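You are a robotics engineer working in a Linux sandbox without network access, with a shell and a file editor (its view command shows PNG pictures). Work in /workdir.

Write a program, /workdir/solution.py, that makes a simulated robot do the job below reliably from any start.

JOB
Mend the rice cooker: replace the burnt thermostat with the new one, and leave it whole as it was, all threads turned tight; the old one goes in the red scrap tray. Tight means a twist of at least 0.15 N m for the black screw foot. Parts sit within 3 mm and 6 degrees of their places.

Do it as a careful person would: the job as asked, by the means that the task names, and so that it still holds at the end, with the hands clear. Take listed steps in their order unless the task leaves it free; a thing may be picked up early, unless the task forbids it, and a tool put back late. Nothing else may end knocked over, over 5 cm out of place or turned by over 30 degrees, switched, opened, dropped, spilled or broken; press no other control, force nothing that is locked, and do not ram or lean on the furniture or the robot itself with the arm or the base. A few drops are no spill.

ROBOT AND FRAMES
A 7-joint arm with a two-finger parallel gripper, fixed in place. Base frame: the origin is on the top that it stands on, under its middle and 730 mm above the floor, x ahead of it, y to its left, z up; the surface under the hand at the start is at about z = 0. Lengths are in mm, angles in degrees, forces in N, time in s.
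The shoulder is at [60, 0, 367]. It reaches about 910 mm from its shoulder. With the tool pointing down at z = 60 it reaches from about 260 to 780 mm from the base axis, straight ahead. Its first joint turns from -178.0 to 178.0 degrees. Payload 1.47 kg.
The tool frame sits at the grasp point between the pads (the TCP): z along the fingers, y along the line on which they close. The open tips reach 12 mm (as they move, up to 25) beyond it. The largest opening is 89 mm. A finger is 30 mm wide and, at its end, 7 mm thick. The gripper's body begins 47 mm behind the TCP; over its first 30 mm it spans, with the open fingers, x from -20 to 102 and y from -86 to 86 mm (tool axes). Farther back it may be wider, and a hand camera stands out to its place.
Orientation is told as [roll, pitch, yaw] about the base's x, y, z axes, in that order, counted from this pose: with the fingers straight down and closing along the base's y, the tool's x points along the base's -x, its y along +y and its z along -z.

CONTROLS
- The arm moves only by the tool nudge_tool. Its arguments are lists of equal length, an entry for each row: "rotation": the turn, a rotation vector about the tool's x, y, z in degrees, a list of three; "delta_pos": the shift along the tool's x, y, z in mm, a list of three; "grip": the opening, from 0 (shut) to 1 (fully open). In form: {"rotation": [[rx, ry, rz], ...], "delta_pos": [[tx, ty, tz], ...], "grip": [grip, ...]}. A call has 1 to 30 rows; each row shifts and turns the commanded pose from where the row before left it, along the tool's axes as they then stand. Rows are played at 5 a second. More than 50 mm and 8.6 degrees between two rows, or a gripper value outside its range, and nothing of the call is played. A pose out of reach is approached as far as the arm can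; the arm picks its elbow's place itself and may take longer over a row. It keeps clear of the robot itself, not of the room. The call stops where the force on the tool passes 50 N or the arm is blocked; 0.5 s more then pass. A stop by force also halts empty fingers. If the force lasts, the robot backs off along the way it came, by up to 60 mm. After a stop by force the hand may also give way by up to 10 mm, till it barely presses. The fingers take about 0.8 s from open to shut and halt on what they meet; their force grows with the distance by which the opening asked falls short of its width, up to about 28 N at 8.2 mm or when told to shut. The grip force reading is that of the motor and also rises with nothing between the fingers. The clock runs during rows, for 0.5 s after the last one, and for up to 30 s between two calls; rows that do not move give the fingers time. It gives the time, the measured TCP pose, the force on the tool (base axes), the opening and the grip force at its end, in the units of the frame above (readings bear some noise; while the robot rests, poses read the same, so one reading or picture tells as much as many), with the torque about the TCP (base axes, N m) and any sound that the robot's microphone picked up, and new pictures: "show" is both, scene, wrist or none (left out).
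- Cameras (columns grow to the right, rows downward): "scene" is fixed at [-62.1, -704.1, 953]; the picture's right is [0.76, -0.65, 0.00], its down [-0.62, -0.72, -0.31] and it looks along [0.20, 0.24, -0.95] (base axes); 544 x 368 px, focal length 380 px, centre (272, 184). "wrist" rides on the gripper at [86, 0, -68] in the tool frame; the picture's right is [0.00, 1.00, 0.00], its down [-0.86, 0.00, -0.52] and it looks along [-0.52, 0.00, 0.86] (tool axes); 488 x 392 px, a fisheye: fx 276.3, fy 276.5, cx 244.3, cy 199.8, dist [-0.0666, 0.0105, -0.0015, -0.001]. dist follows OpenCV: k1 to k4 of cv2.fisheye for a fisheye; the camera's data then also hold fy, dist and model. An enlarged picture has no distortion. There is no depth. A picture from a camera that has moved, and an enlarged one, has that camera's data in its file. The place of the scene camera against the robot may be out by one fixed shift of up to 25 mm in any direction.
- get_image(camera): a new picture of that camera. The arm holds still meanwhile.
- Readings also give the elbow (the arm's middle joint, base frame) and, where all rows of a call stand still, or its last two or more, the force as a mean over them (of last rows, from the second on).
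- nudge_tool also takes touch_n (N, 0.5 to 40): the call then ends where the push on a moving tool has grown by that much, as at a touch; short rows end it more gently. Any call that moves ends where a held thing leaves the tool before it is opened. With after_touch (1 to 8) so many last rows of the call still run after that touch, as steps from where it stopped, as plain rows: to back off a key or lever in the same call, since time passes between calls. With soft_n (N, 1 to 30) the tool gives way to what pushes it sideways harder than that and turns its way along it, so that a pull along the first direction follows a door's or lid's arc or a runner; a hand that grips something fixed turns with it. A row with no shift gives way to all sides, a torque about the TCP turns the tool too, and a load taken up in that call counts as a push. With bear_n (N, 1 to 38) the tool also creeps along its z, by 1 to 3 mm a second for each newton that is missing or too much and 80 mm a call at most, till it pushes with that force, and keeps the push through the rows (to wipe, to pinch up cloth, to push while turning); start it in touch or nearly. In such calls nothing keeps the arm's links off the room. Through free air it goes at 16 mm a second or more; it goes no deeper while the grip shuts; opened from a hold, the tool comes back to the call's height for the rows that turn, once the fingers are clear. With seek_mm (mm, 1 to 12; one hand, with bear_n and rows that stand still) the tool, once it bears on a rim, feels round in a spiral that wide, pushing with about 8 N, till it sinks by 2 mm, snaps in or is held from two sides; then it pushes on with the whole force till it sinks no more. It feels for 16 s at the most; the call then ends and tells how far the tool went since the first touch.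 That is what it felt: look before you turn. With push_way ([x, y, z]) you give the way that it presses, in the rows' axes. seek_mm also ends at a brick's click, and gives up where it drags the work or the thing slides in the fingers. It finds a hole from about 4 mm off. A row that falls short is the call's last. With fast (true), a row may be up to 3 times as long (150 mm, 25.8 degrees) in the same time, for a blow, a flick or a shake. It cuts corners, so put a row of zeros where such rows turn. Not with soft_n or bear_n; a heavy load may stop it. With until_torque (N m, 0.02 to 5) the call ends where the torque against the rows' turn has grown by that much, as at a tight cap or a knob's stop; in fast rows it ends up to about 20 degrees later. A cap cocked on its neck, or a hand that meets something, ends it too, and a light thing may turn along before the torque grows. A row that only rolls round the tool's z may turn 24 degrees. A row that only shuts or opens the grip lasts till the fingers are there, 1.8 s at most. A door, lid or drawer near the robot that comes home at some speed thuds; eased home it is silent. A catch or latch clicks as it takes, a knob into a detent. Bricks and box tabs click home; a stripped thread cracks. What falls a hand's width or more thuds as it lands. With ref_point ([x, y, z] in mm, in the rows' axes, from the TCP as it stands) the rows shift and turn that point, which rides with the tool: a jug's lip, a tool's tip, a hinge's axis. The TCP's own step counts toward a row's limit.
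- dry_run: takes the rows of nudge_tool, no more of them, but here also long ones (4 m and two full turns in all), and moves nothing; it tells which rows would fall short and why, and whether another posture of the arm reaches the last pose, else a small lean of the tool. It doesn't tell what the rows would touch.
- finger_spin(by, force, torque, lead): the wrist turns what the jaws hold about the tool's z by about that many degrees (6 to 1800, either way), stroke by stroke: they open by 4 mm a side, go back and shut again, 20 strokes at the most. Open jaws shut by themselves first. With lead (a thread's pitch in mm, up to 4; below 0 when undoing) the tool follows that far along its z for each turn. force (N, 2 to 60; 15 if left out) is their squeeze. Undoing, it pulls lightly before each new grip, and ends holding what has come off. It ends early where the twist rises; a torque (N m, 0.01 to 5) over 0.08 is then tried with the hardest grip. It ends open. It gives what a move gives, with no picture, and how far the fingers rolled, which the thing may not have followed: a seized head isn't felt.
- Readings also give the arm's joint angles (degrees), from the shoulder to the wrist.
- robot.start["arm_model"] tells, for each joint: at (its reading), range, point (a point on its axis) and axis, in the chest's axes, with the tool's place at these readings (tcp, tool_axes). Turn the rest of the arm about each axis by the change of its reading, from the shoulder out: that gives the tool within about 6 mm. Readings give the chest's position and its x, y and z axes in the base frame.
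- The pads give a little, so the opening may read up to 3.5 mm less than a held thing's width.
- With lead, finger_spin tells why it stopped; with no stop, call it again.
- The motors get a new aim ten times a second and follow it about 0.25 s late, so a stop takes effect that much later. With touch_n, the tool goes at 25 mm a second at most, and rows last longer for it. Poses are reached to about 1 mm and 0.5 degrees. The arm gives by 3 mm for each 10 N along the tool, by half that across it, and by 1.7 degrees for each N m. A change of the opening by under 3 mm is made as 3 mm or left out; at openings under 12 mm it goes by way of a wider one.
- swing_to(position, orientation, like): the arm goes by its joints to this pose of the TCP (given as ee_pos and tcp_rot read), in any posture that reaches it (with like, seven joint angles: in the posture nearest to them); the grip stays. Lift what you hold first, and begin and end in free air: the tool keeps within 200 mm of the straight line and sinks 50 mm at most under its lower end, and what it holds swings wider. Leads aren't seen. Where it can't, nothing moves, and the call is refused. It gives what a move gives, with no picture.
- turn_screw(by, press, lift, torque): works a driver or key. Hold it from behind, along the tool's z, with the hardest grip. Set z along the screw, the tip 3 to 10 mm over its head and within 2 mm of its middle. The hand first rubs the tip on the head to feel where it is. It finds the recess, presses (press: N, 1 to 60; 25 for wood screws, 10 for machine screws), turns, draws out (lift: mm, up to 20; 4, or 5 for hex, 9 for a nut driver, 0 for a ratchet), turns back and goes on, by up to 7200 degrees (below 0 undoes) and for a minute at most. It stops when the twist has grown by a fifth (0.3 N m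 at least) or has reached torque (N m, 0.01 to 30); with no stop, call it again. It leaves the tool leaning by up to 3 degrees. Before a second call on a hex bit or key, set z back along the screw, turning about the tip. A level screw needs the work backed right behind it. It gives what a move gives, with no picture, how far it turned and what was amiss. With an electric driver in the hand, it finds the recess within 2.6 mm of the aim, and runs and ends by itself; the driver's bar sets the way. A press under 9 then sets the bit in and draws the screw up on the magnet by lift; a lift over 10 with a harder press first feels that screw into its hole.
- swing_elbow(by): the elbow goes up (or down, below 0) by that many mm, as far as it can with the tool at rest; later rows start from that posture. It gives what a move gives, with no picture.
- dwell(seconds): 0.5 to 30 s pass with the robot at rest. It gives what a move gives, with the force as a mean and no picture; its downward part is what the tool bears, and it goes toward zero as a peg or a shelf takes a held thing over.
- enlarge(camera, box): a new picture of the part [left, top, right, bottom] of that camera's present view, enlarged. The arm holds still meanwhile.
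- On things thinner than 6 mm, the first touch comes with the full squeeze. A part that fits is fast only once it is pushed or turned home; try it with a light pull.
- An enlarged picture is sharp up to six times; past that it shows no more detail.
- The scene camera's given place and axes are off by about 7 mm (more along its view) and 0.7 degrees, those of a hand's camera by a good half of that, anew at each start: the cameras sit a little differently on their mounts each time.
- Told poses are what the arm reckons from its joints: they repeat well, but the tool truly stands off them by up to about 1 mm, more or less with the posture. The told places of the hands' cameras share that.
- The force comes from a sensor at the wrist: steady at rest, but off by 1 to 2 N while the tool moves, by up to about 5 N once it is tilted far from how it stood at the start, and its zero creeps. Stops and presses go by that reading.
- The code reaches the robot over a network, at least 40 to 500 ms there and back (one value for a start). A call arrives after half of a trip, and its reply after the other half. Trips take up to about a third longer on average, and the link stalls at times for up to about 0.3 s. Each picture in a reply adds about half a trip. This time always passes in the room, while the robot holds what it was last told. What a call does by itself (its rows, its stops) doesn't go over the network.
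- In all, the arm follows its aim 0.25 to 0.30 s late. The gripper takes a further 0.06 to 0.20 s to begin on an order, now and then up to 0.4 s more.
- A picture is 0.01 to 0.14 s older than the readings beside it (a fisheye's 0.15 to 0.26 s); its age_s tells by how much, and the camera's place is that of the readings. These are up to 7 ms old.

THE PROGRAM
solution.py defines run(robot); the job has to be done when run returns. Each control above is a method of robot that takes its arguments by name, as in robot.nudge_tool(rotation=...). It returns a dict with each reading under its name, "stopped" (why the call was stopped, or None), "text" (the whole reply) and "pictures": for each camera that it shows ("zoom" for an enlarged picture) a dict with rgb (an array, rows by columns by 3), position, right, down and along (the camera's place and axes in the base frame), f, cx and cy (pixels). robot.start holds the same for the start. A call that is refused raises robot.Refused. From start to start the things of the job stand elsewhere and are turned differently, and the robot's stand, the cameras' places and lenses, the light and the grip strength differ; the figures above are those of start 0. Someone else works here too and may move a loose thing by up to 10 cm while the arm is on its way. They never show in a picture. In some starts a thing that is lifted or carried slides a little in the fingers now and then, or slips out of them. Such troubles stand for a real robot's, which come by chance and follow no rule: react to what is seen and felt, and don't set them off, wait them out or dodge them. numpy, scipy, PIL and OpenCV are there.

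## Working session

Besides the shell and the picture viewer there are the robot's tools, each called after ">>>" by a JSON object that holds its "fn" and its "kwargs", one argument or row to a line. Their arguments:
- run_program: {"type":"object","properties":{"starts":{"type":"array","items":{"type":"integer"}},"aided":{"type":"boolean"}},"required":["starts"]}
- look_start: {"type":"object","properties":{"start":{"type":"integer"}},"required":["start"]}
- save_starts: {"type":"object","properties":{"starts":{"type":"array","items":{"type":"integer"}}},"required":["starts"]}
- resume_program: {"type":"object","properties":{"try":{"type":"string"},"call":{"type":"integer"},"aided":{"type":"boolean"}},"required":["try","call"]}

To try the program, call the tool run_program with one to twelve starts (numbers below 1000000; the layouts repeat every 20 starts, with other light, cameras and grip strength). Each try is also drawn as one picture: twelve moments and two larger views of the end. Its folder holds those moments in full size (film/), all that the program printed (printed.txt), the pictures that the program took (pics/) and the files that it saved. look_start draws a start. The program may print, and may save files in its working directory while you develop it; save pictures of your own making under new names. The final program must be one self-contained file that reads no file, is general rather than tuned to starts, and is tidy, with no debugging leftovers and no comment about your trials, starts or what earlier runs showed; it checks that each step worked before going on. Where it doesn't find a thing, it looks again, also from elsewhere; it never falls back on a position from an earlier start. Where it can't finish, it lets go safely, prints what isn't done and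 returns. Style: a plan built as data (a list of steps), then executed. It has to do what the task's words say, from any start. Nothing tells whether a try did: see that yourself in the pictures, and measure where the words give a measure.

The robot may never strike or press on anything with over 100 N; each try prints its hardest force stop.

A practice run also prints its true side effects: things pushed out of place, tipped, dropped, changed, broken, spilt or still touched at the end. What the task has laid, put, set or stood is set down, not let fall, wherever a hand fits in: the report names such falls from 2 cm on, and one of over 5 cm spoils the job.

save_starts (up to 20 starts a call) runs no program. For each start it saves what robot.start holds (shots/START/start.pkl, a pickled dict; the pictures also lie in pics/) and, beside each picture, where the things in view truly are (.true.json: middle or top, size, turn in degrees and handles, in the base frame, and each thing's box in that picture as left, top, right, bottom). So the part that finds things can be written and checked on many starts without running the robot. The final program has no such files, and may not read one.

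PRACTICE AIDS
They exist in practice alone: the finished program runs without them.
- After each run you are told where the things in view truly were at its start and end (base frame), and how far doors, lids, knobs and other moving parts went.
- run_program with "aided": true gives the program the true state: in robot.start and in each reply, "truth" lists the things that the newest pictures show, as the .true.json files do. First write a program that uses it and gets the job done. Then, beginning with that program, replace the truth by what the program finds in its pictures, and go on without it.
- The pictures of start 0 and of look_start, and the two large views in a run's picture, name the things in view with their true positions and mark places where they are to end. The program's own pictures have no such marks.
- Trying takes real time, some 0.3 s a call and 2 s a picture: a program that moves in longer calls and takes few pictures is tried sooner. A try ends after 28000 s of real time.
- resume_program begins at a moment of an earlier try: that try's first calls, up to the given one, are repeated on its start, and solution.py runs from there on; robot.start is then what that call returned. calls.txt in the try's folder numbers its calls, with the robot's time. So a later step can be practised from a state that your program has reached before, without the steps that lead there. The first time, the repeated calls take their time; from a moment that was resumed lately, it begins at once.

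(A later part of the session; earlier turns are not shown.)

```bash
cd /workdir; cat src/50_job.py; cat dev/build.sh dev/debug.py dev/base.py dev/f.sh
```

```text
# ---------------------------------------------------------------- the job


class Job:
    """The steps of PLAN. Each one begins by looking, so it can be tried again whatever went wrong."""

    def __init__(self, robot):
        self.robot, self.arm, self.bench = robot, Arm(robot), Bench()
        self.cooker = None      # the pose that the shell has when it is on
        self.carried = None
        self.hold = None        # the pose of the gripped part in the tool frame
        self.attempt = 0
        self.parts = {f"foot {k + 1}": Part(FOOT, upright(stud, FOOT_SEAT - SHELL_SEAT)) for k, stud in enumerate(STUDS)}
        self.parts.update({
            "shell": Part(SHELL, upright((0, 0), 0)),
            "bridge": Part(BRIDGE, upright((0, 0), BRIDGE_SEAT - SHELL_SEAT, 90)),
            "spring": Part(SPRING, upright((0, 0), SPRING_SEAT - SHELL_SEAT, 90)),
            "burnt thermostat": Part(BURNT_THERMOSTAT, upright((0, 0), THERMOSTAT_SEAT - SHELL_SEAT, 90)),
            "new thermostat": Part(THERMOSTAT, upright((0, 0), THERMOSTAT_SEAT - SHELL_SEAT, 90)),
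            "tray": Part(TRAY)})
        self.shell, self.bridge, self.tray = (self.parts[name] for name in ("shell", "bridge", "tray"))

    def seat(self, part):
        return self.cooker @ part.seat

    # ------------------------------------------------------------ seeing

    def matches(self, kind, pose, share, view):
        """Whether a fit is good enough and has the kind's colour."""
        uv = view.project(pose.carry(kind.patches))
        colour = np.median(sample(view.smooth, uv), axis=0)
        return share > kind.share and kind.redness[0] < redness(colour) - self.bench.tint < kind.redness[1]

    def sight(self, kind, guess, spread):
        """Takes a close picture and returns the pose of a part that stands level near the guess, or None."""
        view = self.arm.look_at(guess.carry([0, 0, kind.height / 2]), min(kind.radius, 65) + spread + 5)
        step = math.degrees(2.5 / min(kind.radius, 50))
        yaws = guess.yaw + np.arange(0, kind.period or step, step)
        starts = search(kind.shape, view, plane(guess.place, spread, 1.5, guess.place[2]), yaws)
        if kind is SHELL and starts:
            starts = [starts[0] @ upright((0, 0), 0, yaw) for yaw in range(0, 120, 15)]
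        fits = [fit(kind.shape, start, [view], SLIDING * [1, 1, 1, 1, 1, kind.period > 0], (2, 1, 0.6))
                for start in starts]
        pose, share = max(fits, key=lambda result: result[1], default=(guess, 0))
        if not self.matches(kind, pose, share, view):
            return None
        return upright(pose.place, pose.place[2], guess.yaw + wrap(pose.yaw - guess.yaw, kind.period or 1))

    def scan(self, part, view):
        """Looks for a part all over the table that a wide picture shows."""
        kind, step = part.kind, 3.0 if part.kind.radius < 60 else 4.0
        grid = plane(view.place, 1.5 * view.place[2], step, 0)
        others = [(*other.pose.place[:2], 10, 9) for other in self.parts.values()
                  if other is not part and other.on_bench and other is not self.tray]
        table, middle = bare_table(view), view.project(grid + [0, 0, kind.height / 2])
        off = np.linalg.norm(plane((0, 0), step * round((kind.radius + 45) / step), step, 0), axis=-1)
        collar = ((off > kind.radius + 25) & (off < kind.radius + 45)).astype(np.float32)
        bare_round = cv2.filter2D(sample(table, view.project(grid)).astype(np.float32), -1, collar / collar.sum())
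        could_be = view.sees(middle) & (sample(table, middle) == 0) & (bare_round > 0.15)
        could_be &= gap_to(grid, others + [(*self.cooker.place[:2], 100, 9)]) > 0
        if kind is TRAY:
            could_be &= redness(sample(view.smooth, middle)) - self.bench.tint > TRAY.redness[0]
        yaws = np.arange(0, kind.period, 5) if kind in (BRIDGE, TRAY, SHELL) else [0]
        for guess in search(kind.shape, view, grid, yaws, could_be * (0.2 + bare_round)):
            pose = self.sight(kind, upright(guess.place, 0, part.pose.yaw if part.pose else guess.yaw), 12)
            if pose:
                part.pose = pose
                return True
        return False

    def lookouts(self, near):
        """High stances over that place, over the cooker and all round it."""
        ring_round = [self.cooker.place + 260 * heading(bearing(self.cooker.place) + k) for k in (90, -90, 45, -45, 0)]
        for k, xy in enumerate([near, self.cooker.place] + ring_round):
            out = np.array(xy[:2]) - SHOULDER[:2]
            xy = SHOULDER[:2] + out * np.clip(np.linalg.norm(out), 300, 600) / np.linalg.norm(out)
            rolls = sorted((0, 120, -120) if k < 2 else (90, -90), key=lambda roll: abs(roll - self.arm.roll))
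            yield from (Stance(at(xy, SURVEY_HEIGHT), bearing(xy) - roll) for roll in rolls)

    def hunt(self, part):
        """Finds a part that isn't where it was."""
        for stance in self.lookouts(part.pose.place if part.pose else self.cooker.place):
            self.arm.travel(stance)
            view = self.arm.look()
            self.bench.add(view)
            if self.scan(part, view):
                return
        raise Trouble("it is nowhere to be seen")

    def measure_cooker(self):
        """The arm's own errors change with its posture, so the cooker is measured from where the hand works."""
        view = self.arm.look_at(self.cooker.carry([0, 0, 15]), 90)
        pose, share = max((fit(shape, self.cooker, [view], SLIDING * 0.5) for shape in (VENTS, OPEN_COOKER)),
                          key=lambda result: result[1])
        if share > 0.6:
            self.cooker = pose

    def over_cooker(self, part):
        """Stands over the part's seat, turned as the part is gripped."""
        seat = self.seat(part)
        if part.kind is FOOT:
            stance = Stance(at(seat.place, 190), bearing(seat.place) - np.clip(self.arm.roll, -110, 110))
        else:
            faces = self.seat(self.bridge).yaw + np.array([0, 180])
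            stance = min((Stance(at(seat.place, 190), face) for face in faces), key=lambda s: abs(wrist_roll(s)))
        self.arm.travel(stance)
        self.measure_cooker()

    def in_cooker(self, part):
        """Looks at a part's seat from over it; returns its pose if it is on or near the seat, else None."""
        kind, seat = part.kind, self.seat(part)
        view = self.arm.look_at(seat.carry([0, 0, kind.height / 2]), min(kind.radius, 65) + 14)
        freedom = {FOOT: np.array([0.4, 0.4, 3, 0, 0, 0]), SHELL: LOOSE}.get(kind, LOOSE * [0.6, 0.6, 0.5, 0.5, 0.5, kind.period > 0])
        yaws = range(0, 90, 10) if kind.shape is THERMOSTAT.shape else [0]
        starts = [seat @ upright((0, 0), 0, yaw) for yaw in yaws]
        fits = [fit(kind.shape, start, [view], freedom, (1.5, 1, 0.6)) for start in starts]
        pose, share = max(fits, key=lambda result: result[1])
        for lift in np.arange(3, kind.entry + 4, 3):
            other, other_share = fit(kind.shape, upright(seat.place, seat.place[2] + lift, pose.yaw), [view], freedom)
            if other_share > share + 0.08:
                pose, share = other, other_share
        return pose if self.matches(kind, pose, share, view) else None

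    def seated(self, part):
        """Looks whether the part sits in its place, and notes where it is if it is about there."""
        self.over_cooker(part)
        pose = self.in_cooker(part)
        if pose is None:
            return False
        part.pose, seat = pose, self.seat(part)
        return apart(pose.place, seat.place) < 2.6 and abs(pose.place[2] - seat.place[2]) < 2.2 and pose.lean < 4.5

    def locate(self, part):
        """Ends over the part, with its pose freshly seen."""
        if not part.on_bench:
            self.over_cooker(part)
            pose = self.in_cooker(part)
            if pose:
                part.pose = pose
                return
            self.hunt(part)
        for _ in range(4):
            stance = self.grasp_stance(part)
            self.arm.jaws(part.kind.opening)
            self.arm.travel(stance._replace(place=stance.place + [0, 0, 60]))
            pose = self.sight(part.kind, part.pose, 15)
            if pose is None:
                if not self.scan(part, self.arm.look()):
                    self.hunt(part)
                continue
            moved, part.pose = apart(pose.place, part.pose.place), pose
            if moved < 10:
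                return
        raise Trouble("it can't be made out from close by")

    def check_hold(self):
        """Measures how the carried part now lies in the fingers."""
        kind, tool = self.carried.kind, self.arm.tool
        guess = tool @ self.hold
        view = self.arm.look_at(guess.carry([0, 0, kind.height / 2]), min(kind.radius, 60) + 10)
        freedom = IN_FINGERS * [1, 1, 1, 1, 1, kind.period > 0]
        fits = [fit(kind.shape, guess.moved([0, 0, -slide]), [view], freedom, (2, 1, 0.6), tool.axes)
                for slide in np.arange(0, 13, 2.5)]
        pose, share = max(fits, key=lambda result: result[1] - 0.01 * np.linalg.norm(result[0].place - guess.place))
        if share > 0.7 * kind.share:
            self.hold = tool.inverse() @ pose

    # ------------------------------------------------------------ choosing where the hand goes

    def columns(self, without):
        x, y = self.cooker.place[:2]
        rows = [(x, y, 92, 131), (x, y, 110, 90), (x, y, 138, 40)]
        return rows + [row for part in self.parts.values() if part is not without and part.on_bench
                       for row in part.columns()]

    def easiest(self, stances, part, bonus=lambda stance: 0):
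        """Of the stances in reach, the one that best keeps the hand clear and turns it least; None if there's none."""
        points, columns = hand_points(part.kind.opening), self.columns(part)

        def merit(stance):
            hand = stance.place + points @ attitude(stance.face, stance.tilt).T
            clear = min(3 * gap_to(hand, columns).min(), self.bench.room(hand).min() + 15, 45)
            roll = wrist_roll(stance)
            effort = 0.02 * abs(roll - self.arm.roll) + 0.1 * max(0, abs(roll) - 110) + 0.8 * abs(stance.tilt)
            return clear - effort + bonus(stance)

        return max(filter(reachable, stances), key=merit, default=None)

    def grasps(self, part, tilt):
        kind, pose = part.kind, part.pose
        lowest = fingertip(kind.width) * math.cos(math.radians(tilt)) + 15 * math.sin(math.radians(tilt)) + 2.5
        for yaw in range(0, 360, 180 if kind is BRIDGE else 10):
            back = 12 * math.sin(math.radians(tilt)) * heading(pose.yaw + yaw)
            yield Stance(pose.place - back + [0, 0, max(kind.grip_height, lowest)], pose.yaw + yaw, tilt)

    def seatings(self, part, hold):
        """The stances in reach that put a part, held like that, into its seat."""
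        seat, line_up = self.seat(part), self.seat(self.bridge).yaw
        step = {FOOT: 5, THERMOSTAT: 90, SPRING: 180}.get(part.kind, 360)
        stances = [placing(hold, seat @ upright((0, 0), 0, yaw)) for yaw in range(0, 360, step)]
        return [stance for stance in stances if reachable(stance) and abs(stance.tilt) < 9
                and abs(wrap(stance.face - line_up, 180)) <= part.kind.window]

    def grasp_stance(self, part):
        """How to grip a part on the bench: if it can be, so that the same grip puts it into its seat."""
        stances = [stance for tilt in (0, 12, 18, 24, 30, 36, 42) for stance in self.grasps(part, tilt)]
        stance = self.easiest(stances, part, lambda stance: 20 * (
            stance.tilt == 0 and bool(self.seatings(part, holding(stance, part.pose)))))
        if stance is None:
            raise Trouble("it is out of reach")
        return stance

    def free_spot(self, part, avoid=()):
        """The bare place nearest the cooker with room for the part and the hand; the shell's is set aside first."""
        if part is not self.shell and not self.shell.on_bench and self.shell.spot is None:
            self.shell.spot = self.free_spot(self.shell)
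        radius, grid = part.kind.radius, plane(self.cooker.place, 550, 10, 0)
        taken = self.columns(part) + [(*xy, 35, 9) for xy in avoid]
        if part is not self.shell and self.shell.spot is not None:
            taken.append((*self.shell.spot, SHELL.radius, 9))
        reach = np.linalg.norm(grid - at(SHOULDER, 0), axis=-1)
        way = np.linalg.norm(grid - at(self.cooker.place, 0), axis=-1)
        route = np.min([self.bench.room(grid + k * (at(self.cooker.place, 0) - grid)) for k in np.arange(0, 1, 0.1)], 0)
        spare = np.min([gap_to(grid, taken) - radius - (25 if part is self.shell else 45), route - max(radius + 20, 90),
                        way - 200, reach - 275, 640 - reach], 0)
        best = np.unravel_index(np.argmax(10 * np.minimum(spare, 0) - way), way.shape)
        if spare[best] < -28:
            raise Trouble("there is no room to set it down")
        return grid[best][:2]

    # ------------------------------------------------------------ handling

    def grip(self, part, stance):
        """Comes down round a part and shuts the fingers."""
        arm, kind = self.arm, part.kind
        arm.jaws(kind.opening)
        if abs(wrap(stance.face - arm.stance.face)) > 12 or apart(stance.place, arm.aim.place) > 15:
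            arm.go(stance._replace(place=at(stance.place, arm.aim.place[2])))
        overlap = kind.height + fingertip(kind.opening) - kind.grip_height
        arm.settle(stance._replace(place=stance.place + [0, 0, overlap + 3]))
        if arm.lower(stance.place[2], pace=4) and arm.tool.place[2] > stance.place[2] + 2.5:
            raise Trouble("the fingers met something on the way down")
        arm.clasp(kind.width)
        self.hold = arm.tool.inverse() @ part.pose
        self.hold.place[1] = 0

    def pick(self, part):
        """Takes a part that has just been seen, and lifts it free."""
        arm, kind, pose = self.arm, part.kind, part.pose
        if part.on_bench:
            self.grip(part, self.grasp_stance(part))
        else:
            face = arm.stance.face
            if kind is FOOT:
                face = bearing(pose.place) - STROKE_END
            elif kind is BRIDGE:
                face = pose.yaw + 180 * round((face - pose.yaw) / 180)
            self.grip(part, Stance(pose.place + [0, 0, kind.grip_height], face))
            if kind is FOOT:
                self.unscrew(part)
            if arm.shift([0, 0, 16], pace=1.5 if kind is BRIDGE else 4):
                raise Trouble("it doesn't come off")
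        self.carried = part

    def carry(self, stance, above):
        """Brings the carried part over the place of a stance and looks at how it is held."""
        height = max(TRAVEL_HEIGHT, CLEAR_OF_COOKER + np.linalg.norm(self.hold.place))
        self.arm.travel(stance._replace(place=stance.place + [0, 0, above]), height)
        self.check_hold()
< truncated lines 272-511 >
... part.pose = pose
        return pose is not None and self.in_tray(part)

    def scrap(self, part):
        if part.pose is not None and self.lies_in_tray(part):
            return
        self.locate(part)
        self.pick(part)
        self.look_at_tray()
        self.check_hold()
        options = []
        for along, yaw in itertools.product((0, -14, 14), range(0, 360, 10)):
            level = placing(self.hold, self.tray.pose @ upright((along, 0), TRAY_FLOOR, yaw))
            for lean in range(0, 40, 5):
                axes, rim = attitude(level.face, level.tilt + lean), part.kind.radius * math.sin(math.radians(lean))
                middle = self.tray.pose.carry([along, 0, TRAY_FLOOR + rim])
                options.append(Stance(middle - axes @ self.hold.place, level.face, level.tilt + lean))
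        stance = self.easiest(options, part)
        if stance is None:
            raise Trouble("the tray is out of reach")
        self.arm.travel(stance._replace(place=stance.place + [0, 0, 40]))
        if not self.set_down(stance):
            raise Trouble("it doesn't get down into the tray")
        part.pose = upright(self.release(part.kind.width + 8).place, TRAY_FLOOR)
        if not self.lies_in_tray(part):
            raise Trouble("it isn't seen in the tray")

    def put_in(self, part):
        if self.seated(part):
            return
        self.fetch(part)
        self.insert(part)
        part.pose = self.release()
        if not self.seated(part):
            raise Trouble("it doesn't sit in its place")

    def clip_on(self, part):
        arm = self.arm
        arm.heard = ""
        self.over_cooker(part)
        self.fetch(part)
        self.insert(part)
        for _ in range(20):
            if "snap" in arm.heard or arm.push > 38 or arm.shift([0, 0, -1.2], wait=1):
                break
        arm.unload()
        part.pose = self.release()
        if "snap" not in arm.heard:
            raise Trouble("it didn't click")
        if not self.seated(part):
            raise Trouble("it doesn't sit in its place")

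    def screw_on(self, foot):
        self.over_cooker(foot)
        pose = self.in_cooker(foot)
        if pose:
            self.grip(foot, Stance(pose.place + [0, 0, FOOT.grip_height], bearing(pose.place) + STROKE_END))
            foot.pose = pose
        else:
            self.fetch(foot)
            self.start_thread(foot)
        self.screw_home(foot)
        self.arm.jaws(FOOT.opening)
        if not self.seated(foot):
            self.take_off(foot)
            raise Trouble("it went tight before it was down")

    def recover(self):
        """Frees the hand: what it carries is set down, what is fast is let go."""
        arm = self.arm
        try:
            if self.carried and arm.held:
                self.park()
        except Trouble as trouble:
            print(f"  setting it down: {trouble}")
        if self.carried and not arm.held:
            below = arm.tool @ self.hold
            over_cooker = apart(below.place, self.cooker.place) < 90
            self.carried.pose = upright(below.place, SHELL_SEAT if over_cooker else 0, below.yaw)
        elif self.carried:
            arm.lower(20, pace=4)
        self.carried = None
        arm.unload()
        arm.jaws(max(arm.opening, arm.now["grip_width"] + 9))
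        arm.shift([0, 0, max(1, TRAVEL_HEIGHT - arm.aim.place[2])])

    def do(self, action, name):
        """Carries out one step; tells whether it is done."""
        for self.attempt in range(ATTEMPTS):
            try:
                getattr(self, action)(self.parts.get(name))
                return True
            except (Trouble, self.robot.Refused) as trouble:
                print(f"{action} {name}: {trouble}")
                self.recover()
        return False


def holding(stance, pose):
    """The pose that a part has in the tool frame when it is gripped from that stance."""
    return Pose(stance.place, attitude(stance.face, stance.tilt)).inverse() @ pose


def placing(hold, pose):
    """The stance that brings a part, held like that, to the pose."""
    face, tilt = face_and_tilt(pose.axes @ hold.axes.T)
    tilt = tilt if abs(tilt) > 1.5 else 0.0
    return Stance(pose.place - attitude(face, tilt) @ hold.place, face, tilt)


def run(robot):
    job = Job(robot)
    for number, (action, name) in enumerate(PLAN):
        if not job.do(action, name):
            print("Not done:", "; ".join(f"{action} {name}" for action, name in PLAN[number:]))
            break
    else:
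        print("The rice cooker is mended.")
    job.arm.shift([0, 0, max(1, SURVEY_HEIGHT - job.arm.aim.place[2])])
#!/bin/bash
cd /workdir
cat src/*.py "$@" > solution.py
python -c "import ast;ast.parse(open('solution.py').read())" && wc -l solution.py


# ======== development instrumentation (not part of the final program)
import pickle as _pk, time as _tm, traceback as _tb
_LOG = open("log.txt", "w")
_FITS = []
_J = {}
def _log(*a):
    print(*a, file=_LOG, flush=True)
def _f(a, n=1):
    return "[" + " ".join(f"{x:.{n}f}" for x in np.ravel(a)) + "]"
def _P(p):
    return "None" if p is None else f"{_f(p.place,2)} yaw {p.yaw:.1f} lean {p.lean:.1f}"
_KN = {FOOT: "foot", SHELL: "shell", BRIDGE: "bridge", SPRING: "spring", THERMOSTAT: "new", BURNT_THERMOSTAT: "burnt", TRAY: "tray"}
_TN = {"foot": "screw foot", "shell": "base shell", "bridge": "bridge", "spring": "spring", "new": "new thermo", "burnt": "burnt thermo", "tray": "scrap tray"}
def _truth(kn, near):
    ts = [t for t in _J.get("truth", []) if _TN[kn] in t["name"]]
    if not ts:
        return ""
    t = min(ts, key=lambda t: apart(t.get("centre", t.get("top")), near))
    return f"TRUE {t.get('centre', t.get('top'))} z0 {t.get('foot_top_z',[0])[0]} yaw {t['yaw']} tilt {t.get('tilt')}"
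class _Rob:
    def __init__(s, r):
        s.r, s.start, s.Refused, s.n = r, r.start, r.Refused, 0
    def __getattr__(s, name):
        def call(**k):
            o = getattr(s.r, name)(**k)
            s.n += 1
            if "truth" in o:
                _J["truth"] = o["truth"]
            if "ee_pos" in o:
                extra = " ".join(l for l in o["text"].splitlines() if l.startswith("heard") or "out of reach" in l)
                j = o["joint angles"]
                _log(f"   #{s.n} {name[:5]} n{len(k.get('grip', []))} t{o['t']:.0f} p{_f(o['ee_pos'])} r{_f(o['tcp_rot'])} F{_f(o.get('mean force', o['ft_force']))} Tz{o['wrist_torque'][2]} w{o['grip_width']} g{o['gripper_force']} j3 {j[2]:.0f} j7 {j[6]:.0f}",
                     {a: b for a, b in k.items() if a not in ("rotation", "delta_pos", "grip")} or "", (o["stopped"] or "")[:60], extra[:150])
            else:
                _log(f"   #{s.n} {name} {k.get('box','')}")
            _J["n"] = s.n
            return o
        return call
_view0 = Arm.view
def _view(self, picture):
    v = _view0(self, picture)
    v.n, v.tool, v.width, v.truth = _J.get("n", 0), self.tool, self.now["grip_width"], _J.get("truth")
    return v
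Arm.view = _view
_m0 = Job.matches
def _m(self, kind, pose, share, view):
    ok = _m0(self, kind, pose, share, view)
    c = np.median(sample(view.smooth, view.project(pose.carry(kind.patches))), axis=0)
    import sys
    who = sys._getframe(1).f_code.co_name
    _log(f"  SEE {who} {_KN[kind]} #{view.n} share {share:.2f} red {redness(c) - self.bench.tint:.2f} {'ok' if ok else 'NO'} {_P(pose)}", _truth(_KN[kind], pose.place))
    _FITS.append(dict(who=who, kind=_KN[kind], n=view.n, place=pose.place, axes=pose.axes, share=share, ok=ok, width=view.width, mount=self.arm.mount, truth=view.truth, cooker=(self.cooker.place, self.cooker.axes)))
    return ok
Job.matches = _m
def _wrap(name, after=None):
    f0 = getattr(Job, name)
    def f(self, *a, **k):
        nm = [n for n, p in self.parts.items() if any(p is x for x in a)]
        if after is None:
            _log(f" > {name} {nm}")
        before = self.hold
        r = f0(self, *a, **k)
        if after:
            after(self, r, before, *a)
        return r
    setattr(Job, name, f)
for _n in ("survey", "take_off", "scrap", "put_in", "clip_on", "screw_on", "recover", "hunt", "pick", "park", "insert", "tighten", "release", "start_thread", "screw_home"):
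    _wrap(_n)
_fit0 = fit
def fit(*a, **k):
    r = _fit0(*a, **k)
    _J.setdefault("fits", []).append((r, a[2][0]))
    del _J["fits"][:-12]
    return r
def _ch(self, r, before):
    v = _J["fits"][-1][1]
    pose = self.arm.tool @ self.hold
    kn = _KN[self.carried.kind]
    share = max(x[1] for x, w in _J["fits"] if w is v)
    d = before.inverse() @ self.hold
    _log(f"  HOLD {kn} #{v.n} share {share:.2f} hold {_f(self.hold.place,2)} change {_f(self.hold.place - before.place,2)} rot {_f(Rotation.from_matrix(self.hold.axes @ before.axes.T).as_rotvec(degrees=True))} world {_P(pose)}", _truth(kn, pose.place))
    _FITS.append(dict(who="hold", kind=kn, n=v.n, place=pose.place, axes=pose.axes, share=share, ok=True, width=v.width, mount=self.arm.mount, truth=v.truth, before=(before.place, before.axes), tool=(self.arm.tool.place, self.arm.tool.axes)))
_wrap("check_hold", _ch)
_wrap("measure_cooker", lambda self, r, b, *a: _log(f"  COOKER {_P(self.cooker)} shares {[round(x[1], 2) for x, w in _J['fits'][-2:]]}"))
_wrap("free_spot", lambda self, r, b, *a: _log(f"  SPOT {_KN[a[0].kind]} {_f(r)}"))
_wrap("seated", lambda self, r, b, *a: _log(f"  SEATED {r} {_P(self.seat(a[0]).inverse() @ a[0].pose) if a[0].pose else ''}"))
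_print0 = print
def _pr(*a, **k):
    _print0(*a, **k)
    if "file" not in k:
        _print0("!!", *a, file=_LOG, flush=True)
print = _pr
_run0 = run
def run(robot):
    t0 = _tm.process_time()
    try:
        _run0(_Rob(robot))
    except Exception:
        print(_tb.format_exc()[-900:])
    print("cpu", round(_tm.process_time() - t0))
    _pk.dump(_FITS, open("fits.pkl", "wb"))
import pickle,sys,json,glob
from PIL import Image
for f in sorted(glob.glob('/workdir/src/*.py')):
    exec(compile(open(f).read(),f,'exec'))
np.set_printoptions(precision=2,suppress=True,linewidth=160)
def loadpic(path):
    d=json.load(open(path.replace('.png','.json'))); d['rgb']=np.array(Image.open(path).convert('RGB')); return d
def save(a,name='/tmp/m.png'):
    Image.fromarray(np.clip(a,0,255).astype(np.uint8)).save(name)
def tile(ims,cols):
    h=max(i.shape[0] for i in ims); w=max(i.shape[1] for i in ims)
    M=np.zeros((h*((len(ims)+cols-1)//cols),w*cols,3))
    for k,i in enumerate(ims):
        M[k//cols*h:k//cols*h+i.shape[0],k%cols*w:k%cols*w+i.shape[1]]=i if i.ndim==3 else i[...,None]
    return M
def handof(n):
    R=Rotation.from_euler("xyz", n["tcp_rot"], degrees=True).as_matrix() @ attitude(180)
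    return [np.array(n['ee_pos'])+corners(*b)@R.T for b in hand_boxes(n['grip_width'])]
SV=[0,1,2,3,8,11,12,13,14,15,17,18]
def survey(s): return pickle.load(open(f'/workdir/runs/011_start{s}/survey.pkl','rb'))
def draw(view,shape,pose,scale=1,img=None,col=(255,0,0)):
    img=cv2.resize(view.rgb,None,fx=scale,fy=scale,interpolation=cv2.INTER_CUBIC) if img is None else img
    rows=shape.seen_from(pose.inverse().carry(view.place)); uv,n=trace(rows,pose,view)
    ok=view.sees(uv)
    for p,q,o,s in zip(uv,n,ok,rows[:,6]):
        p=(p+0.5)*scale-0.5
        cv2.circle(img,(int(round(p[0]*16)),int(round(p[1]*16))),18,col if o else (0,90,255),-1,cv2.LINE_AA,4)
    return img
M0=np.array([-3.64,-0.68,0.96,-0.32,-0.3,-0.01]); C0=np.array([217.84,-381.18])
def _he():
    st=pickle.load(open('/workdir/shots/0/start.pkl','rb')); w=st['pictures']['wrist']
    T=Pose(st['ee_pos'],Rotation.from_euler("xyz", st["tcp_rot"], degrees=True).as_matrix() @ attitude(180))
    return T.inverse()@Pose(w['position'],np.array([w['right'],w['down'],w['along']]).T)
HE=_he()
def toolof(w): return Pose(w['position'],np.array([w['right'],w['down'],w['along']]).T)@HE.inverse()
def pv(name,width=88,mount=M0):
    r,n=name.split('/'); d=loadpic(glob.glob(f'/workdir/runs/{r}_start0/pics/{n}_*.png')[0]); T=toolof(d)
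    v=View(d,mount,[T.carry(corners(*b)) for b in hand_boxes(width)]); v.tool=T; return v
def hit(v,uv,z):
    r=least_squares(lambda x:v.project(at(x,z))-uv,v.place[:2]+v.axes[:2,2]*100); return r.x
def calib(s):
    import os
    fn=f'/tmp/cal{s}.pkl'
    saved,start=survey(s)
    vs=[View(saved[i][0],hand=handof(saved[i][1])) for i in (1,3,5,6,7,8)]
    if not os.path.exists(fn):
        T=[t for t in saved[0][1]['truth'] if 'shell' in t['name']][0]
        p0=upright(T['centre'],89,T['yaw']+90)
        out=[max((fit(CLOSED_SHELL,p0.moved([dx,dy,0]),[v],[5,5,5,0,0,3]) for dx in (-8,-4,0,4,8) for dy in (-8,-4,0,4,8)),key=lambda r:r[1]) for v in vs]
        def res(x):
            r=[]
            for v,(p,q) in zip(vs,out):
                v.remount(np.zeros(6)); a=v.project(p.carry(CLOSED_SHELL.edges[::9,:3]))
                v.remount(x[:6]); b=v.project(upright(x[6:8],89,x[8]).carry(CLOSED_SHELL.edges[::9,:3]))
                r.append((a-b).ravel())
            return np.concatenate(r+[x[:6]/MOUNT_PLAY*3])
        x=least_squares(res,[0]*6+[*p0.place[:2],p0.yaw]).x; res(x)
        mount=x[:6].copy()
        p,q=fit(CLOSED_SHELL,upright(x[6:8],89,x[8]),vs,[5,5,0,0,0,3],mount=mount,reaches=(2,1,.6,.6))
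        pickle.dump((mount,p.place,p.yaw),open(fn,'wb'))
    mount,place,yaw=pickle.load(open(fn,'rb'))
    for v in vs: v.remount(mount)
    return saved,start,vs,mount,upright(place,89,yaw)
def refine(rings,drums,cases,iters=4,extra=[]):
    # rings: (r,z,sign,centres)
    r0=np.array([r[:2] for r in rings],float); cur=r0.copy()
    for it in range(iters):
        groups=[np.vstack([ring(r,z,g[2],c) for c in g[3]]) for (r,z),g in zip(cur,rings)]
        shape=Shape(groups+extra,drums=drums); data=[]
        for k,(vs,p,fr) in enumerate(cases):
            if any(fr): p,sh=fit(shape,p,vs,fr,reaches=(1.5,1,.6)); cases[k]=(vs,p,fr)
            for v in vs:
                for i,g in enumerate(rings):
                    for c in g[3]:
                        pts,found,n,w=nearest_edges(Shape([ring(*cur[i],g[2],c)],drums=drums),p,v,1 if it<2 else 0.5)
                        if len(w): data.append((v,p,pts,found,n,w,i,np.array(c)))
        def res(x):
            x=x.reshape(-1,2); out=[]
            for v,p,pts,found,n,w,i,c in data:
                q=pts.copy(); q[:,:2]=c+(q[:,:2]-c)*x[i,0]/cur[i,0]; q[:,2]=x[i,1]
                out.append(((v.project(p.carry(q))-found)*n).sum(1)/v.pixels_per_mm(p.place)/0.2*np.sqrt(w))
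            return np.concatenate(out+[(x-r0).ravel()/0.5])
        cur=least_squares(res,cur.ravel(),loss='cauchy').x.reshape(-1,2)
    print(np.round(cur,2).tolist(),[round(float(np.mean(np.concatenate([d[5] for d in data if d[6]==i]))),2) for i in range(len(rings))])
    for c in cases[:12]: print('   ',c[1].place,round(c[1].yaw,1))
#!/bin/bash
cd /workdir; python dev/lg.py "$@" | sed -E 's/ j3 -?[0-9]+ j7 -?[0-9]+//; s/ t[0-9]+ / /; s/: the force on the tool changed by as much a//; s/; the commande.*//; s/ lean 0.0//' | cut -c1-175
```

```bash
cd /workdir; sed -n 262,515p src/50_job.py
```

```text
                self.unscrew(part)
            if arm.shift([0, 0, 16], pace=1.5 if kind is BRIDGE else 4):
                raise Trouble("it doesn't come off")
        self.carried = part

    def carry(self, stance, above):
        """Brings the carried part over the place of a stance and looks at how it is held."""
        height = max(TRAVEL_HEIGHT, CLEAR_OF_COOKER + np.linalg.norm(self.hold.place))
        self.arm.travel(stance._replace(place=stance.place + [0, 0, above]), height)
        self.check_hold()

    def release(self, opening=None):
        part, self.carried = self.carried, None
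        pose = self.arm.tool @ self.hold
        self.arm.jaws(opening or part.kind.opening)
        return pose

    def set_down(self, stance):
        """Lowers the carried part until it stands; tells whether it got down to where it should."""
        self.arm.go(stance._replace(place=at(stance.place, self.arm.aim.place[2])), wait=1)
        if not self.arm.lower(stance.place[2] + 4, pace=5) and not self.arm.lower(stance.place[2] - 9):
            raise Trouble("it meets nothing to stand on")
        return self.arm.tool.place[2] < stance.place[2] + 7.5

    def park(self):
        """Sets the carried part down on a free spot."""
        part, blocked = self.carried, []
        for _ in range(3):
            spot = self.free_spot(part, blocked)
            stance = self.easiest([placing(self.hold, upright(spot, 0, yaw)) for yaw in range(0, 360, 10)], part)
            if stance:
                target = upright(spot, 0, (Pose(stance.place, attitude(*stance[1:])) @ self.hold).yaw)
                self.carry(stance, 35)
                if self.set_down(placing(self.hold, target)):
                    pose = self.release()
                    part.pose, part.spot = upright(pose.place, 0, pose.yaw), None
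                    return
            blocked.append(spot)
        raise Trouble("every spot that looked free was taken")

    def fetch(self, part):
        """Ends with the part in the fingers, held so that it can go into its seat, and over that seat."""
        for _ in range(3):
            self.locate(part)
            self.pick(part)
            if self.seatings(part, self.hold):
                self.carry(self.seating(part), part.kind.entry + 22)
                if self.seatings(part, self.hold):
                    return
            self.park()
        raise Trouble("it can't be gripped as its seat needs it")

    def seating(self, part):
        best_roll, stances = -STROKE_END if part.kind is FOOT else 0, self.seatings(part, self.hold)
        if not stances:
            raise Trouble("it has turned in the fingers")
        return min(stances, key=lambda stance: abs(wrist_roll(stance) - best_roll))

    def short_of_seat(self, part):
        return (self.arm.tool @ self.hold).place[2] - self.seat(part).place[2] - part.kind.stop

    def insert(self, part):
        """Lowers the carried part into its seat, feeling about if it stops short."""
        arm = self.arm
        for _ in range(3):
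            if part.kind is not SHELL:
                self.measure_cooker()
            stance = self.seating(part)
            arm.settle(stance._replace(place=stance.place + [0, 0, part.kind.entry + 3]))
            if not arm.lower(stance.place[2] - 7):
                raise Trouble("it meets no seat")
            for remedy in (self.check_hold, arm.seek, self.check_hold):
                if self.short_of_seat(part) > SEATING_PLAY:
                    remedy()
            if self.short_of_seat(part) <= SEATING_PLAY:
                return
            arm.shift([0, 0, 25], pace=5, wait=1)
            self.check_hold()
        raise Trouble("it doesn't go into its seat")

    # ------------------------------------------------------------ threads

    def threaded(self):
        """Tries the gripped foot with a light pull."""
        arm, start, height = self.arm, self.arm.aim, self.arm.tool.place[2]
        for _ in range(5):
            arm.shift([0, 0, 2.0], wait=2)
            if arm.push < -3.5:
                arm.play([start])
                return True
            if arm.tool.place[2] > height + 2.2:
                break
        return False

    def fresh_grip(self, foot, roll):
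        """Opens, rolls the wrist back to that angle and shuts again, level with the foot."""
        arm = self.arm
        arm.jaws(FOOT.opening)
        arm.spin(roll - arm.roll, arm.tool.place[2] - foot.pose.place[2] - FOOT.grip_height)
        arm.clasp(FOOT.width)

    def stroke(self, foot, roll, **options):
        """Turns the gripped foot until the wrist has that angle, following the thread."""
        arm, before = self.arm, self.arm.roll
        left = max(0.0, foot.pose.place[2] - FOOT_SEAT)
        ended = arm.spin(roll - before, min(left, (roll - before) / 360 * THREAD_PITCH), **options)
        turned = (arm.roll if ended else roll) - before
        foot.pose = foot.pose.moved([0, 0, -min(left, turned / 360 * THREAD_PITCH)])
        return ended

    def unscrew(self, foot):
        for _ in range(16):
            if self.stroke(foot, -STROKE_END):
                raise Trouble("the foot is stuck")
            if not self.threaded():
                return
            self.fresh_grip(foot, STROKE_END)
        raise Trouble("the foot doesn't come off its thread")

    def start_thread(self, foot):
        """Sets the carried foot on its stud and turns it. It isn't let go before the thread holds it."""
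        for _ in range(3):
            self.insert(foot)
            foot.pose = self.seat(foot).moved([0, 0, FOOT.stop])
            self.arm.shift([0, 0, -1.0])
            self.stroke(foot, STROKE_END, until_torque=0.15)
            if self.threaded():
                self.carried = None
                return
            self.arm.shift([0, 0, 25], pace=5, wait=1)
            self.check_hold()
        raise Trouble("the thread doesn't take")

    def screw_home(self, foot):
        """Turns the gripped foot down its stud until it is tight, slowly near the end."""
        for _ in range(30):
            if self.arm.roll > STROKE_END - 60:
                self.fresh_grip(foot, -STROKE_END)
            pace = 23.9 if foot.pose.place[2] > FOOT_SEAT + 1.4 else 9.6
            if self.stroke(foot, STROKE_END, pace=pace, until_torque=0.14) and self.tighten():
                return
        raise Trouble("the foot doesn't get tight")

    def tighten(self):
        """Goes on in small turns while the twist builds up; tells whether it got tight."""
        twists = [self.arm.now["wrist_torque"][2]]
        for _ in range(18):
            if self.arm.roll > ROLL_RANGE:
                return False
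            self.arm.spin(3.5)
            twists.append(self.arm.now["wrist_torque"][2])
            if np.mean(twists[-2:]) > TIGHT:
                return True
            if len(twists) > 4 and max(twists[-4:]) < 0.08:
                return False
        return np.mean(sorted(twists)[-4:]) > 0.75 * TIGHT

    # ------------------------------------------------------------ the steps

    def cooker_guess(self):
        """Roughly where the cooker is: from the first pictures, else by looking round from high up."""
        views = [View(self.robot.start["pictures"]["scene"]), self.arm.view(self.robot.start["pictures"]["wrist"])]
        if self.attempt < 2:
            found = sorted((guess for view in views for guess in cooker_guesses(view)), key=lambda guess: -guess[0])
            if found and found[0][0] > 0.58 - 0.1 * self.attempt:
                return found[0]
        first = bearing(self.robot.start["ee_pos"])
        for swing in (0, 35, 70, -35, -70, 105, -105):
            if abs(first + swing) < 150:
                self.arm.travel(Stance(at(SHOULDER + 430 * heading(first + swing), SURVEY_HEIGHT + 40), first + swing))
                found = cooker_guesses(self.arm.look())
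                if found and found[0][0] > 0.55:
                    return found[0]
        raise Trouble("the cooker is nowhere to be seen")

    def survey(self, _):
        """Finds the cooker, calibrates the hand camera on it, maps the table and finds the tray and the new part."""
        arm, (_, xy, yaw) = self.arm, self.cooker_guess()
        guess, wide, close, poses = upright(xy, SHELL_SEAT, yaw), [], [], []
        rolls = np.array([120, 0, -120]) * (1 if arm.roll > 0 else -1)
        for height, roll in [(SURVEY_HEIGHT, roll) for roll in rolls] + [(190, roll) for roll in rolls[::-1]]:
            face, high = bearing(xy) - roll, height == SURVEY_HEIGHT
            arm.travel(Stance(at(guess.place, height) + 20 * high * heading(face), face))
            if high:
                wide.append(arm.look())
            view = arm.look_at(guess.carry([0, 0, 23]), 115 if high else 85)
            starts = search(CLOSED_SHELL, view, plane(guess.place, 18 if poses else 48, 1.5, SHELL_SEAT),
                            guess.yaw + np.arange(-12, 12.1, 2))
            fits = [fit(CLOSED_SHELL, start, [view], [3, 3, 6, 0, 0, 3]) for start in starts]
            pose, share = max(fits, key=lambda result: result[1], default=(guess, 0))
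            if share > 0.55:
                close.append(view)
                poses.append(pose)
                guess = upright(np.mean([pose.place for pose in poses], 0), SHELL_SEAT, pose.yaw)
            elif not poses:
                raise Trouble("the cooker isn't where it seemed to be")
        mount, cooker, share = calibrate(VENTS, poses, close)
        if len(poses) < 4 or share < 0.7:
            raise Trouble("the hand camera can't be calibrated")
        arm.mount, self.cooker = mount, cooker
        for view in wide:
            view.remount(mount)
            self.bench.add(view)
        self.bench.know(cooker.place, 142)
        for part in (self.tray, self.parts["new thermostat"]):
            self.hunt(part)
            self.bench.know(part.pose.place, part.kind.radius + 22)

    def line_up_with_bridge(self):
        """The shell looks the same three ways round; the bridge tells which way the inside lies."""
        self.over_cooker(self.bridge)
        view = self.arm.look_at(self.seat(self.bridge).place, 60)
        yaw = max((0, 120, 240), key=lambda yaw: fit(
            BRIDGE.shape, self.cooker @ upright((0, 0), 0, yaw) @ self.bridge.seat, [view], SLIDING * 0.5)[1])
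        for part in self.parts.values():
            if part.kind in (BRIDGE, SPRING, THERMOSTAT, BURNT_THERMOSTAT):
                part.seat = upright((0, 0), 0, yaw) @ part.seat

    def take_off(self, part):
        if part is self.bridge and part.pose is None:
            self.line_up_with_bridge()
        self.locate(part)
        if not part.on_bench:
            self.pick(part)
            self.park()

    def in_tray(self, part):
        x, y, z = self.tray.pose.inverse().carry(part.pose.place)
        return abs(x) < 40 and abs(y) < 28 and z < 10

    def look_at_tray(self):
        """Stands over the tray, wherever it now is."""
        for _ in range(3):
            centre = at(self.tray.pose.place, TRAVEL_HEIGHT + 10)
            stance = self.easiest([Stance(centre + back * heading(face), face, tilt) for face in range(0, 360, 15)
                                   for back, tilt in ((-25, 0), (-60, 0), (-120, 0), (-120, 20))], self.tray)
            if stance:
                self.arm.travel(stance)
                pose = self.sight(TRAY, self.tray.pose, 15)
                if pose:
                    self.tray.pose = pose
                    return
            self.hunt(self.tray)
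        raise Trouble("the tray can't be made out")

    def lies_in_tray(self, part):
        self.look_at_tray()
        pose = self.sight(part.kind, self.tray.pose.moved([0, 0, TRAY_FLOOR]), 39)
        if pose:
            part.pose = pose
        return pose is not None and self.in_tray(part)

    def scrap(self, part):
        if part.pose is not None and self.lies_in_tray(part):
```

```bash
cd /workdir; cp -r src /tmp/src_v2; cat dev/lg.py dev/x_seek.py; ls runs/014_start102 runs/014_start102/film; cat runs/014_start102/printed.txt; for s in 100 101 102 103 104 105 106 107 108 109 110 111; do echo == $s; grep '!!' runs/014_start$s/log.txt | head -8; done
```

```text
import sys,re
f,pat,b,a=sys.argv[1],sys.argv[2],int(sys.argv[3]),int(sys.argv[4]); k=int(sys.argv[5]) if len(sys.argv)>5 else 0
L=open(f'/workdir/runs/{f}/log.txt').read().split('\n')
idx=[i for i,l in enumerate(L) if re.search(pat,l)]
i=idx[k]
for l in L[max(0,i-b):i+a+1]:
    l=l.replace('stopped in row','STOP').replace('the force on the tool changed by as much as','touch').replace("{'touch_n': 3.0}",'T').replace(' nudge ',' ')
    print(re.sub(r' +',' ',l)[:190])

def run(robot):
    r = _Rob(robot)
    arm = Arm(r); arm.opening = 15.5
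    print(arm.tool.place)
    def seek(mm, n=6):
        o = r.nudge_tool(rotation=[[0,0,0]]*2, delta_pos=[[0,0,0]]*2, grip=[15.5/88.7]*2, bear_n=n, seek_mm=mm)
        arm.now = o; arm.aim = arm.tool
        print([l for l in o["text"].splitlines() if not l.startswith(("joint","elbow","chest","truth"))][:14], [k for k in o if k not in robot.start])
        arm.rest(3); print("rest", arm.tool.place, arm.now["ft_force"])
    seek(3)
    for dx, dy in ((1.5,0),(0,-2),(-2,1.5),(0,0)):
        base = np.array([378.2+dx, 238.0+dy, 154])
        arm.shift([0,0,10]); arm.aim = arm.tool
        arm.go(arm.stance._replace(place=base), wait=1)
        print("touch", arm.shift([0,0,-12],1.5,touch_n=3.0), arm.tool.place)
        seek(3)
runs/014_start102:
calls.txt
film
film.png
fits.pkl
log.txt
pics
printed.txt
solution.py

runs/014_start102/film:
00_0s.png
01_53s.png
02_102s.png
03_167s.png
04_263s.png
05_411s.png
06_631s.png
07_781s.png
08_967s.png
09_1196s.png
10_1470s.png
11_1765s.png
take_off foot 3: it slipped out of the fingers
screw_on foot 3: it slipped out of the fingers
screw_on foot 3: it can't be made out from close by
screw_on foot 3: it can't be made out from close by
screw_on foot 3: it can't be made out from close by
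screw_on foot 3: it can't be made out from close by
screw_on foot 3: it can't be made out from close by
screw_on foot 3: it can't be made out from close by
Not done: screw_on foot 3; scrap burnt thermostat
cpu 68
== 100
!! take_off foot 3: it slipped out of the fingers
!! put_in new thermostat: it slipped out of the fingers
!! The rice cooker is mended.
!! cpu 17
== 101
!! The rice cooker is mended.
!! cpu 14
== 102
!! take_off foot 3: it slipped out of the fingers
!! screw_on foot 3: it slipped out of the fingers
!! screw_on foot 3: it can't be made out from close by
!! screw_on foot 3: it can't be made out from close by
!! screw_on foot 3: it can't be made out from close by
!! screw_on foot 3: it can't be made out from close by
!! screw_on foot 3: it can't be made out from close by
!! screw_on foot 3: it can't be made out from close by
== 103
!! The rice cooker is mended.
!! cpu 14
== 104
!! The rice cooker is mended.
!! cpu 15
== 105
!! put_in shell: it slipped out of the fingers
!! The rice cooker is mended.
!! cpu 17
== 106
!! screw_on foot 2: it slipped out of the fingers
!! screw_on foot 2: the arm didn't get there (stopped in row 3: the force on the tool passed its limit at 68 N (the readings are from after the stop); the commanded pose is now the measured one)
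!! The rice cooker is mended.
!! cpu 16
== 107
!! The rice cooker is mended.
!! cpu 14
== 108
!! The rice cooker is mended.
!! cpu 16
== 109
!! take_off foot 1: it slipped out of the fingers
!! The rice cooker is mended.
!! cpu 15
== 110
!! put_in shell: it doesn't go into its seat
!! screw_on foot 3: the fingers didn't close on it
!! The rice cooker is mended.
!! cpu 17
== 111
!! The rice cooker is mended.
!! cpu 15
```

```bash
cd /workdir; for s in 100 102 105 106 109; do n=$(grep -c 'slipped' runs/014_start$s/log.txt); for k in $(seq 0 $((n-1))); do echo "== $s $k"; dev/f.sh 014_start$s 'slipped' 7 0 $k; dev/f.sh 014_start$s 'slipped' 0 14 $k | grep SEE | head -2; done; done
```

```text
== 100 0
 #210 n3 p[187.7 -432.4 150.9] r[0.1 -0.1 -133.2] F[0.4 -0.5 -0.5] Tz0.0 w28.0 g27.9 
 #211 n4 p[187.2 -431.9 167.3] r[0.1 -0.1 -133.2] F[0.4 -0.3 -0.7] Tz0.0 w28.0 g27.9 
 > park []
 SPOT foot [127.7 -560.8]
 #212 n1 p[187.3 -432.3 184.6] r[0.1 -0.1 -133.2] F[0.5 -0.4 -0.8] Tz0.0 w28.0 g28.0 
 #213 n16 p[137.4 -540.2 180.6] r[0.0 -0.2 123.4] F[0.5 -0.3 -0.3] Tz0.0 w15.1 g0.0 STOP 14: the held thing left the tool; the command heard: thud
 #214 n4 p[137.7 -539.8 180.4] r[0.0 -0.1 123.6] F[0.5 -0.2 -0.3] Tz0.0 w15.1 g0.0 
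!! take_off foot 3: it slipped out of the fingers
 SEE sight foot #221 share 0.87 red -0.00 ok [143.36 -525.51 0.00] yaw 160.0 TRUE [143.0, -525.0, 10.0] z0 0.0 yaw -7.0 tilt 0
== 100 1
 #322 n6 p[179.4 -776.2 52.8] r[-0.1 24.3 90.4] F[0.6 -0.9 -0.3] Tz-0.01 w51.5 g0.0 
 #323 n5 p[179.2 -777.1 34.7] r[-0.1 24.4 90.4] F[0.4 -0.4 -0.6] Tz-0.01 w51.5 g0.2 T 
 #324 n1 p[179.2 -777.1 34.8] r[-0.1 24.4 90.4] F[0.4 -0.3 -0.5] Tz-0.01 w39.5 g28.0 
 > park []
 SPOT new [-12.8 -541.1]
 #325 n4 p[178.7 -776.5 186.0] r[-0.1 24.5 90.4] F[0.9 -0.5 0.2] Tz-0.02 w27.7 g0.1 STOP 4: the held thing left the tool
 #326 n4 p[178.8 -777.0 186.0] r[-0.1 24.4 90.4] F[0.5 -0.5 -0.7] Tz-0.02 w27.7 g0.0 
!! put_in new thermostat: it slipped out of the fingers
 SEE in_cooker new #333 share 0.26 red 0.04 NO [216.98 -380.86 63.40] yaw 89.6 lean 0.5 TRUE [144.0, -752.0, 14.0] z0 0.0 yaw -67.0 tilt 0
== 102 0
 #218 n4 p[237.0 -281.5 167.5] r[0.1 -0.1 -92.8] F[0.1 0.0 0.0] Tz0.01 w27.4 g27.9 
 > park []
 SPOT foot [77.4 -290.2]
 #219 n1 p[236.3 -281.5 183.2] r[0.1 -0.1 -92.8] F[0.0 0.0 -0.4] Tz0.0 w27.4 g27.9 
 #220 n28 p[77.7 -291.0 180.6] r[0.0 -0.1 49.8] F[0.2 -0.1 0.0] Tz0.01 w27.4 g28.1 
 #221 n5 p[77.9 -289.6 63.1] r[0.0 -0.1 50.0] F[0.0 -0.5 -0.3] Tz0.01 w15.5 g0.1 STOP 5: the held thing left the tool
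 #222 n4 p[78.0 -289.7 63.2] r[0.0 -0.1 50.0] F[0.1 -0.1 0.2] Tz0.01 w15.5 g0.1 
!! take_off foot 3: it slipped out of the fingers
 SEE sight foot #229 share 0.94 red 0.02 ok [93.31 -277.23 0.00] yaw 70.3 TRUE [93.0, -277.0, 10.0] z0 0.0 yaw -153.0 tilt 0
== 102 1
 #579 n6 p[94.0 -277.7 45.2] r[-0.1 -0.1 20.6] F[-0.2 -0.2 1.0] Tz0.03 w37.7 g0.1 
 #580 n5 p[93.5 -276.4 46.6] r[-0.1 -0.1 20.1] F[-0.1 -0.1 0.7] Tz0.03 w37.7 g0.1 
 #581 n5 p[93.4 -277.1 28.1] r[-0.1 -0.1 20.1] F[0.0 0.0 0.9] Tz0.03 w37.7 g0.0 T 
 #582 n1 p[93.8 -276.2 28.1] r[-0.1 -0.1 20.1] F[-0.1 -0.2 0.9] Tz0.04 w28.1 g28.4 
 #583 n4 p[93.4 -276.7 180.3] r[-0.1 -0.1 20.1] F[-0.4 -0.5 0.6] Tz0.02 w28.1 g28.3 
 #584 n30 p[134.3 -278.7 180.1] r[0.3 0.2 88.2] F[-0.1 -0.2 0.6] Tz0.02 w15.5 g0.1 STOP 9: the held thing left the tool
 #585 n4 p[134.3 -278.6 180.0] r[0.3 0.2 88.2] F[-0.4 -0.1 0.6] Tz0.02 w15.5 g0.2 
!! screw_on foot 3: it slipped out of the fingers
 SEE in_cooker foot #592 share 0.19 red 0.14 NO [237.61 -282.60 112.79] yaw -0.5 TRUE [327.0, -230.0, 122.0] z0 112.0 yaw 176.0 tilt 0
== 105 0
 > pick ['shell']
 #395 n1 p[-32.3 -281.0 108.7] r[0.0 0.1 50.1] F[-0.1 -0.6 -0.3] Tz-0.01 w56.0 g0.1 
 #396 n6 p[-32.8 -280.6 61.7] r[0.0 0.1 50.1] F[-0.1 -0.6 -0.2] Tz-0.01 w56.0 g0.1 
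 #397 n4 p[-32.6 -280.8 48.6] r[0.0 0.0 50.1] F[-0.1 -0.6 -0.4] Tz0.0 w56.0 g0.2 T 
 #398 n1 p[-32.6 -280.9 48.8] r[0.0 0.1 50.1] F[-0.2 -0.6 0.0] Tz-0.05 w39.6 g27.3 
 #399 n4 p[-32.6 -280.7 186.1] r[-0.2 0.1 50.1] F[-0.3 -0.8 -0.3] Tz0.0 w28.0 g0.0 STOP 4: the held thing left the tool
 #400 n4 p[-32.6 -280.7 185.9] r[-0.2 0.0 50.1] F[-0.0 -0.7 -0.3] Tz-0.01 w28.0 g0.0 
!! put_in shell: it slipped out of the fingers
 SEE in_cooker shell #407 share 0.11 red 0.60 NO [217.00 -280.41 88.70] yaw -0.4 lean 0.3 TRUE [-22.0, -276.0, 19.0] z0 0.0 yaw -129.0 tilt 0
== 106 0
 #508 n6 p[186.4 -568.6 46.3] r[-0.1 -0.2 -160.0] F[0.3 -0.5 0.3] Tz0.01 w37.6 g0.1 
 #509 n5 p[186.2 -568.8 46.1] r[-0.1 -0.2 -160.0] F[0.2 -0.4 0.3] Tz0.01 w37.6 g0.1 
 #510 n5 p[186.6 -569.5 27.7] r[0.0 -0.2 -159.9] F[0.0 -0.3 0.3] Tz0.02 w37.6 g0.1 T 
 #511 n1 p[185.8 -568.8 28.1] r[0.0 -0.2 -159.9] F[0.1 -0.5 0.3] Tz0.02 w26.8 g28.1 
 #512 n4 p[185.9 -568.6 180.7] r[0.1 0.1 -159.9] F[0.3 -0.5 -0.1] Tz0.0 w26.8 g27.6 
 #513 n8 p[207.5 -466.8 180.4] r[0.1 -0.2 -134.5] F[0.3 -0.6 0.2] Tz0.01 w15.6 g0.0 STOP 4: the held thing left the tool
 #514 n4 p[207.5 -466.8 180.4] r[0.1 -0.1 -134.5] F[0.2 -0.5 0.1] Tz0.01 w15.6 g0.0 
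!! screw_on foot 2: it slipped out of the fingers
 SEE in_cooker foot #521 share 0.16 red 0.10 NO [237.20 -328.37 111.71] yaw -0.7 TRUE [327.0, -380.0, 122.0] z0 112.0 yaw 154.0 tilt 0
== 109 0
 #77 n4 p[327.1 -329.6 165.8] r[0.1 0.0 -89.9] F[0.2 0.2 -0.6] Tz0.0 w28.1 g28.0 
 > park []
 SPOT shell [17.0 -329.6]
 SPOT foot [297.0 -529.6]
 #78 n1 p[327.4 -330.6 183.3] r[0.1 0.0 -89.8] F[-0.3 0.5 -0.6] Tz0.0 w28.1 g27.8 
 #79 n6 p[296.5 -528.8 179.4] r[0.3 0.1 -123.7] F[0.0 0.3 -0.2] Tz0.0 w15.8 g0.2 STOP 6: the held thing left the tool
 #80 n4 p[296.5 -528.8 179.4] r[0.3 0.1 -123.7] F[0.0 0.2 -0.2] Tz0.0 w15.8 g0.1 STOP 1: the held thing left the tool
!! take_off foot 1: it slipped out of the fingers
 SEE sight foot #87 share 0.90 red 0.05 ok [296.89 -532.46 0.00] yaw -109.9 TRUE [296.0, -532.0, 10.0] z0 0.0 yaw -15.0 tilt 0
```

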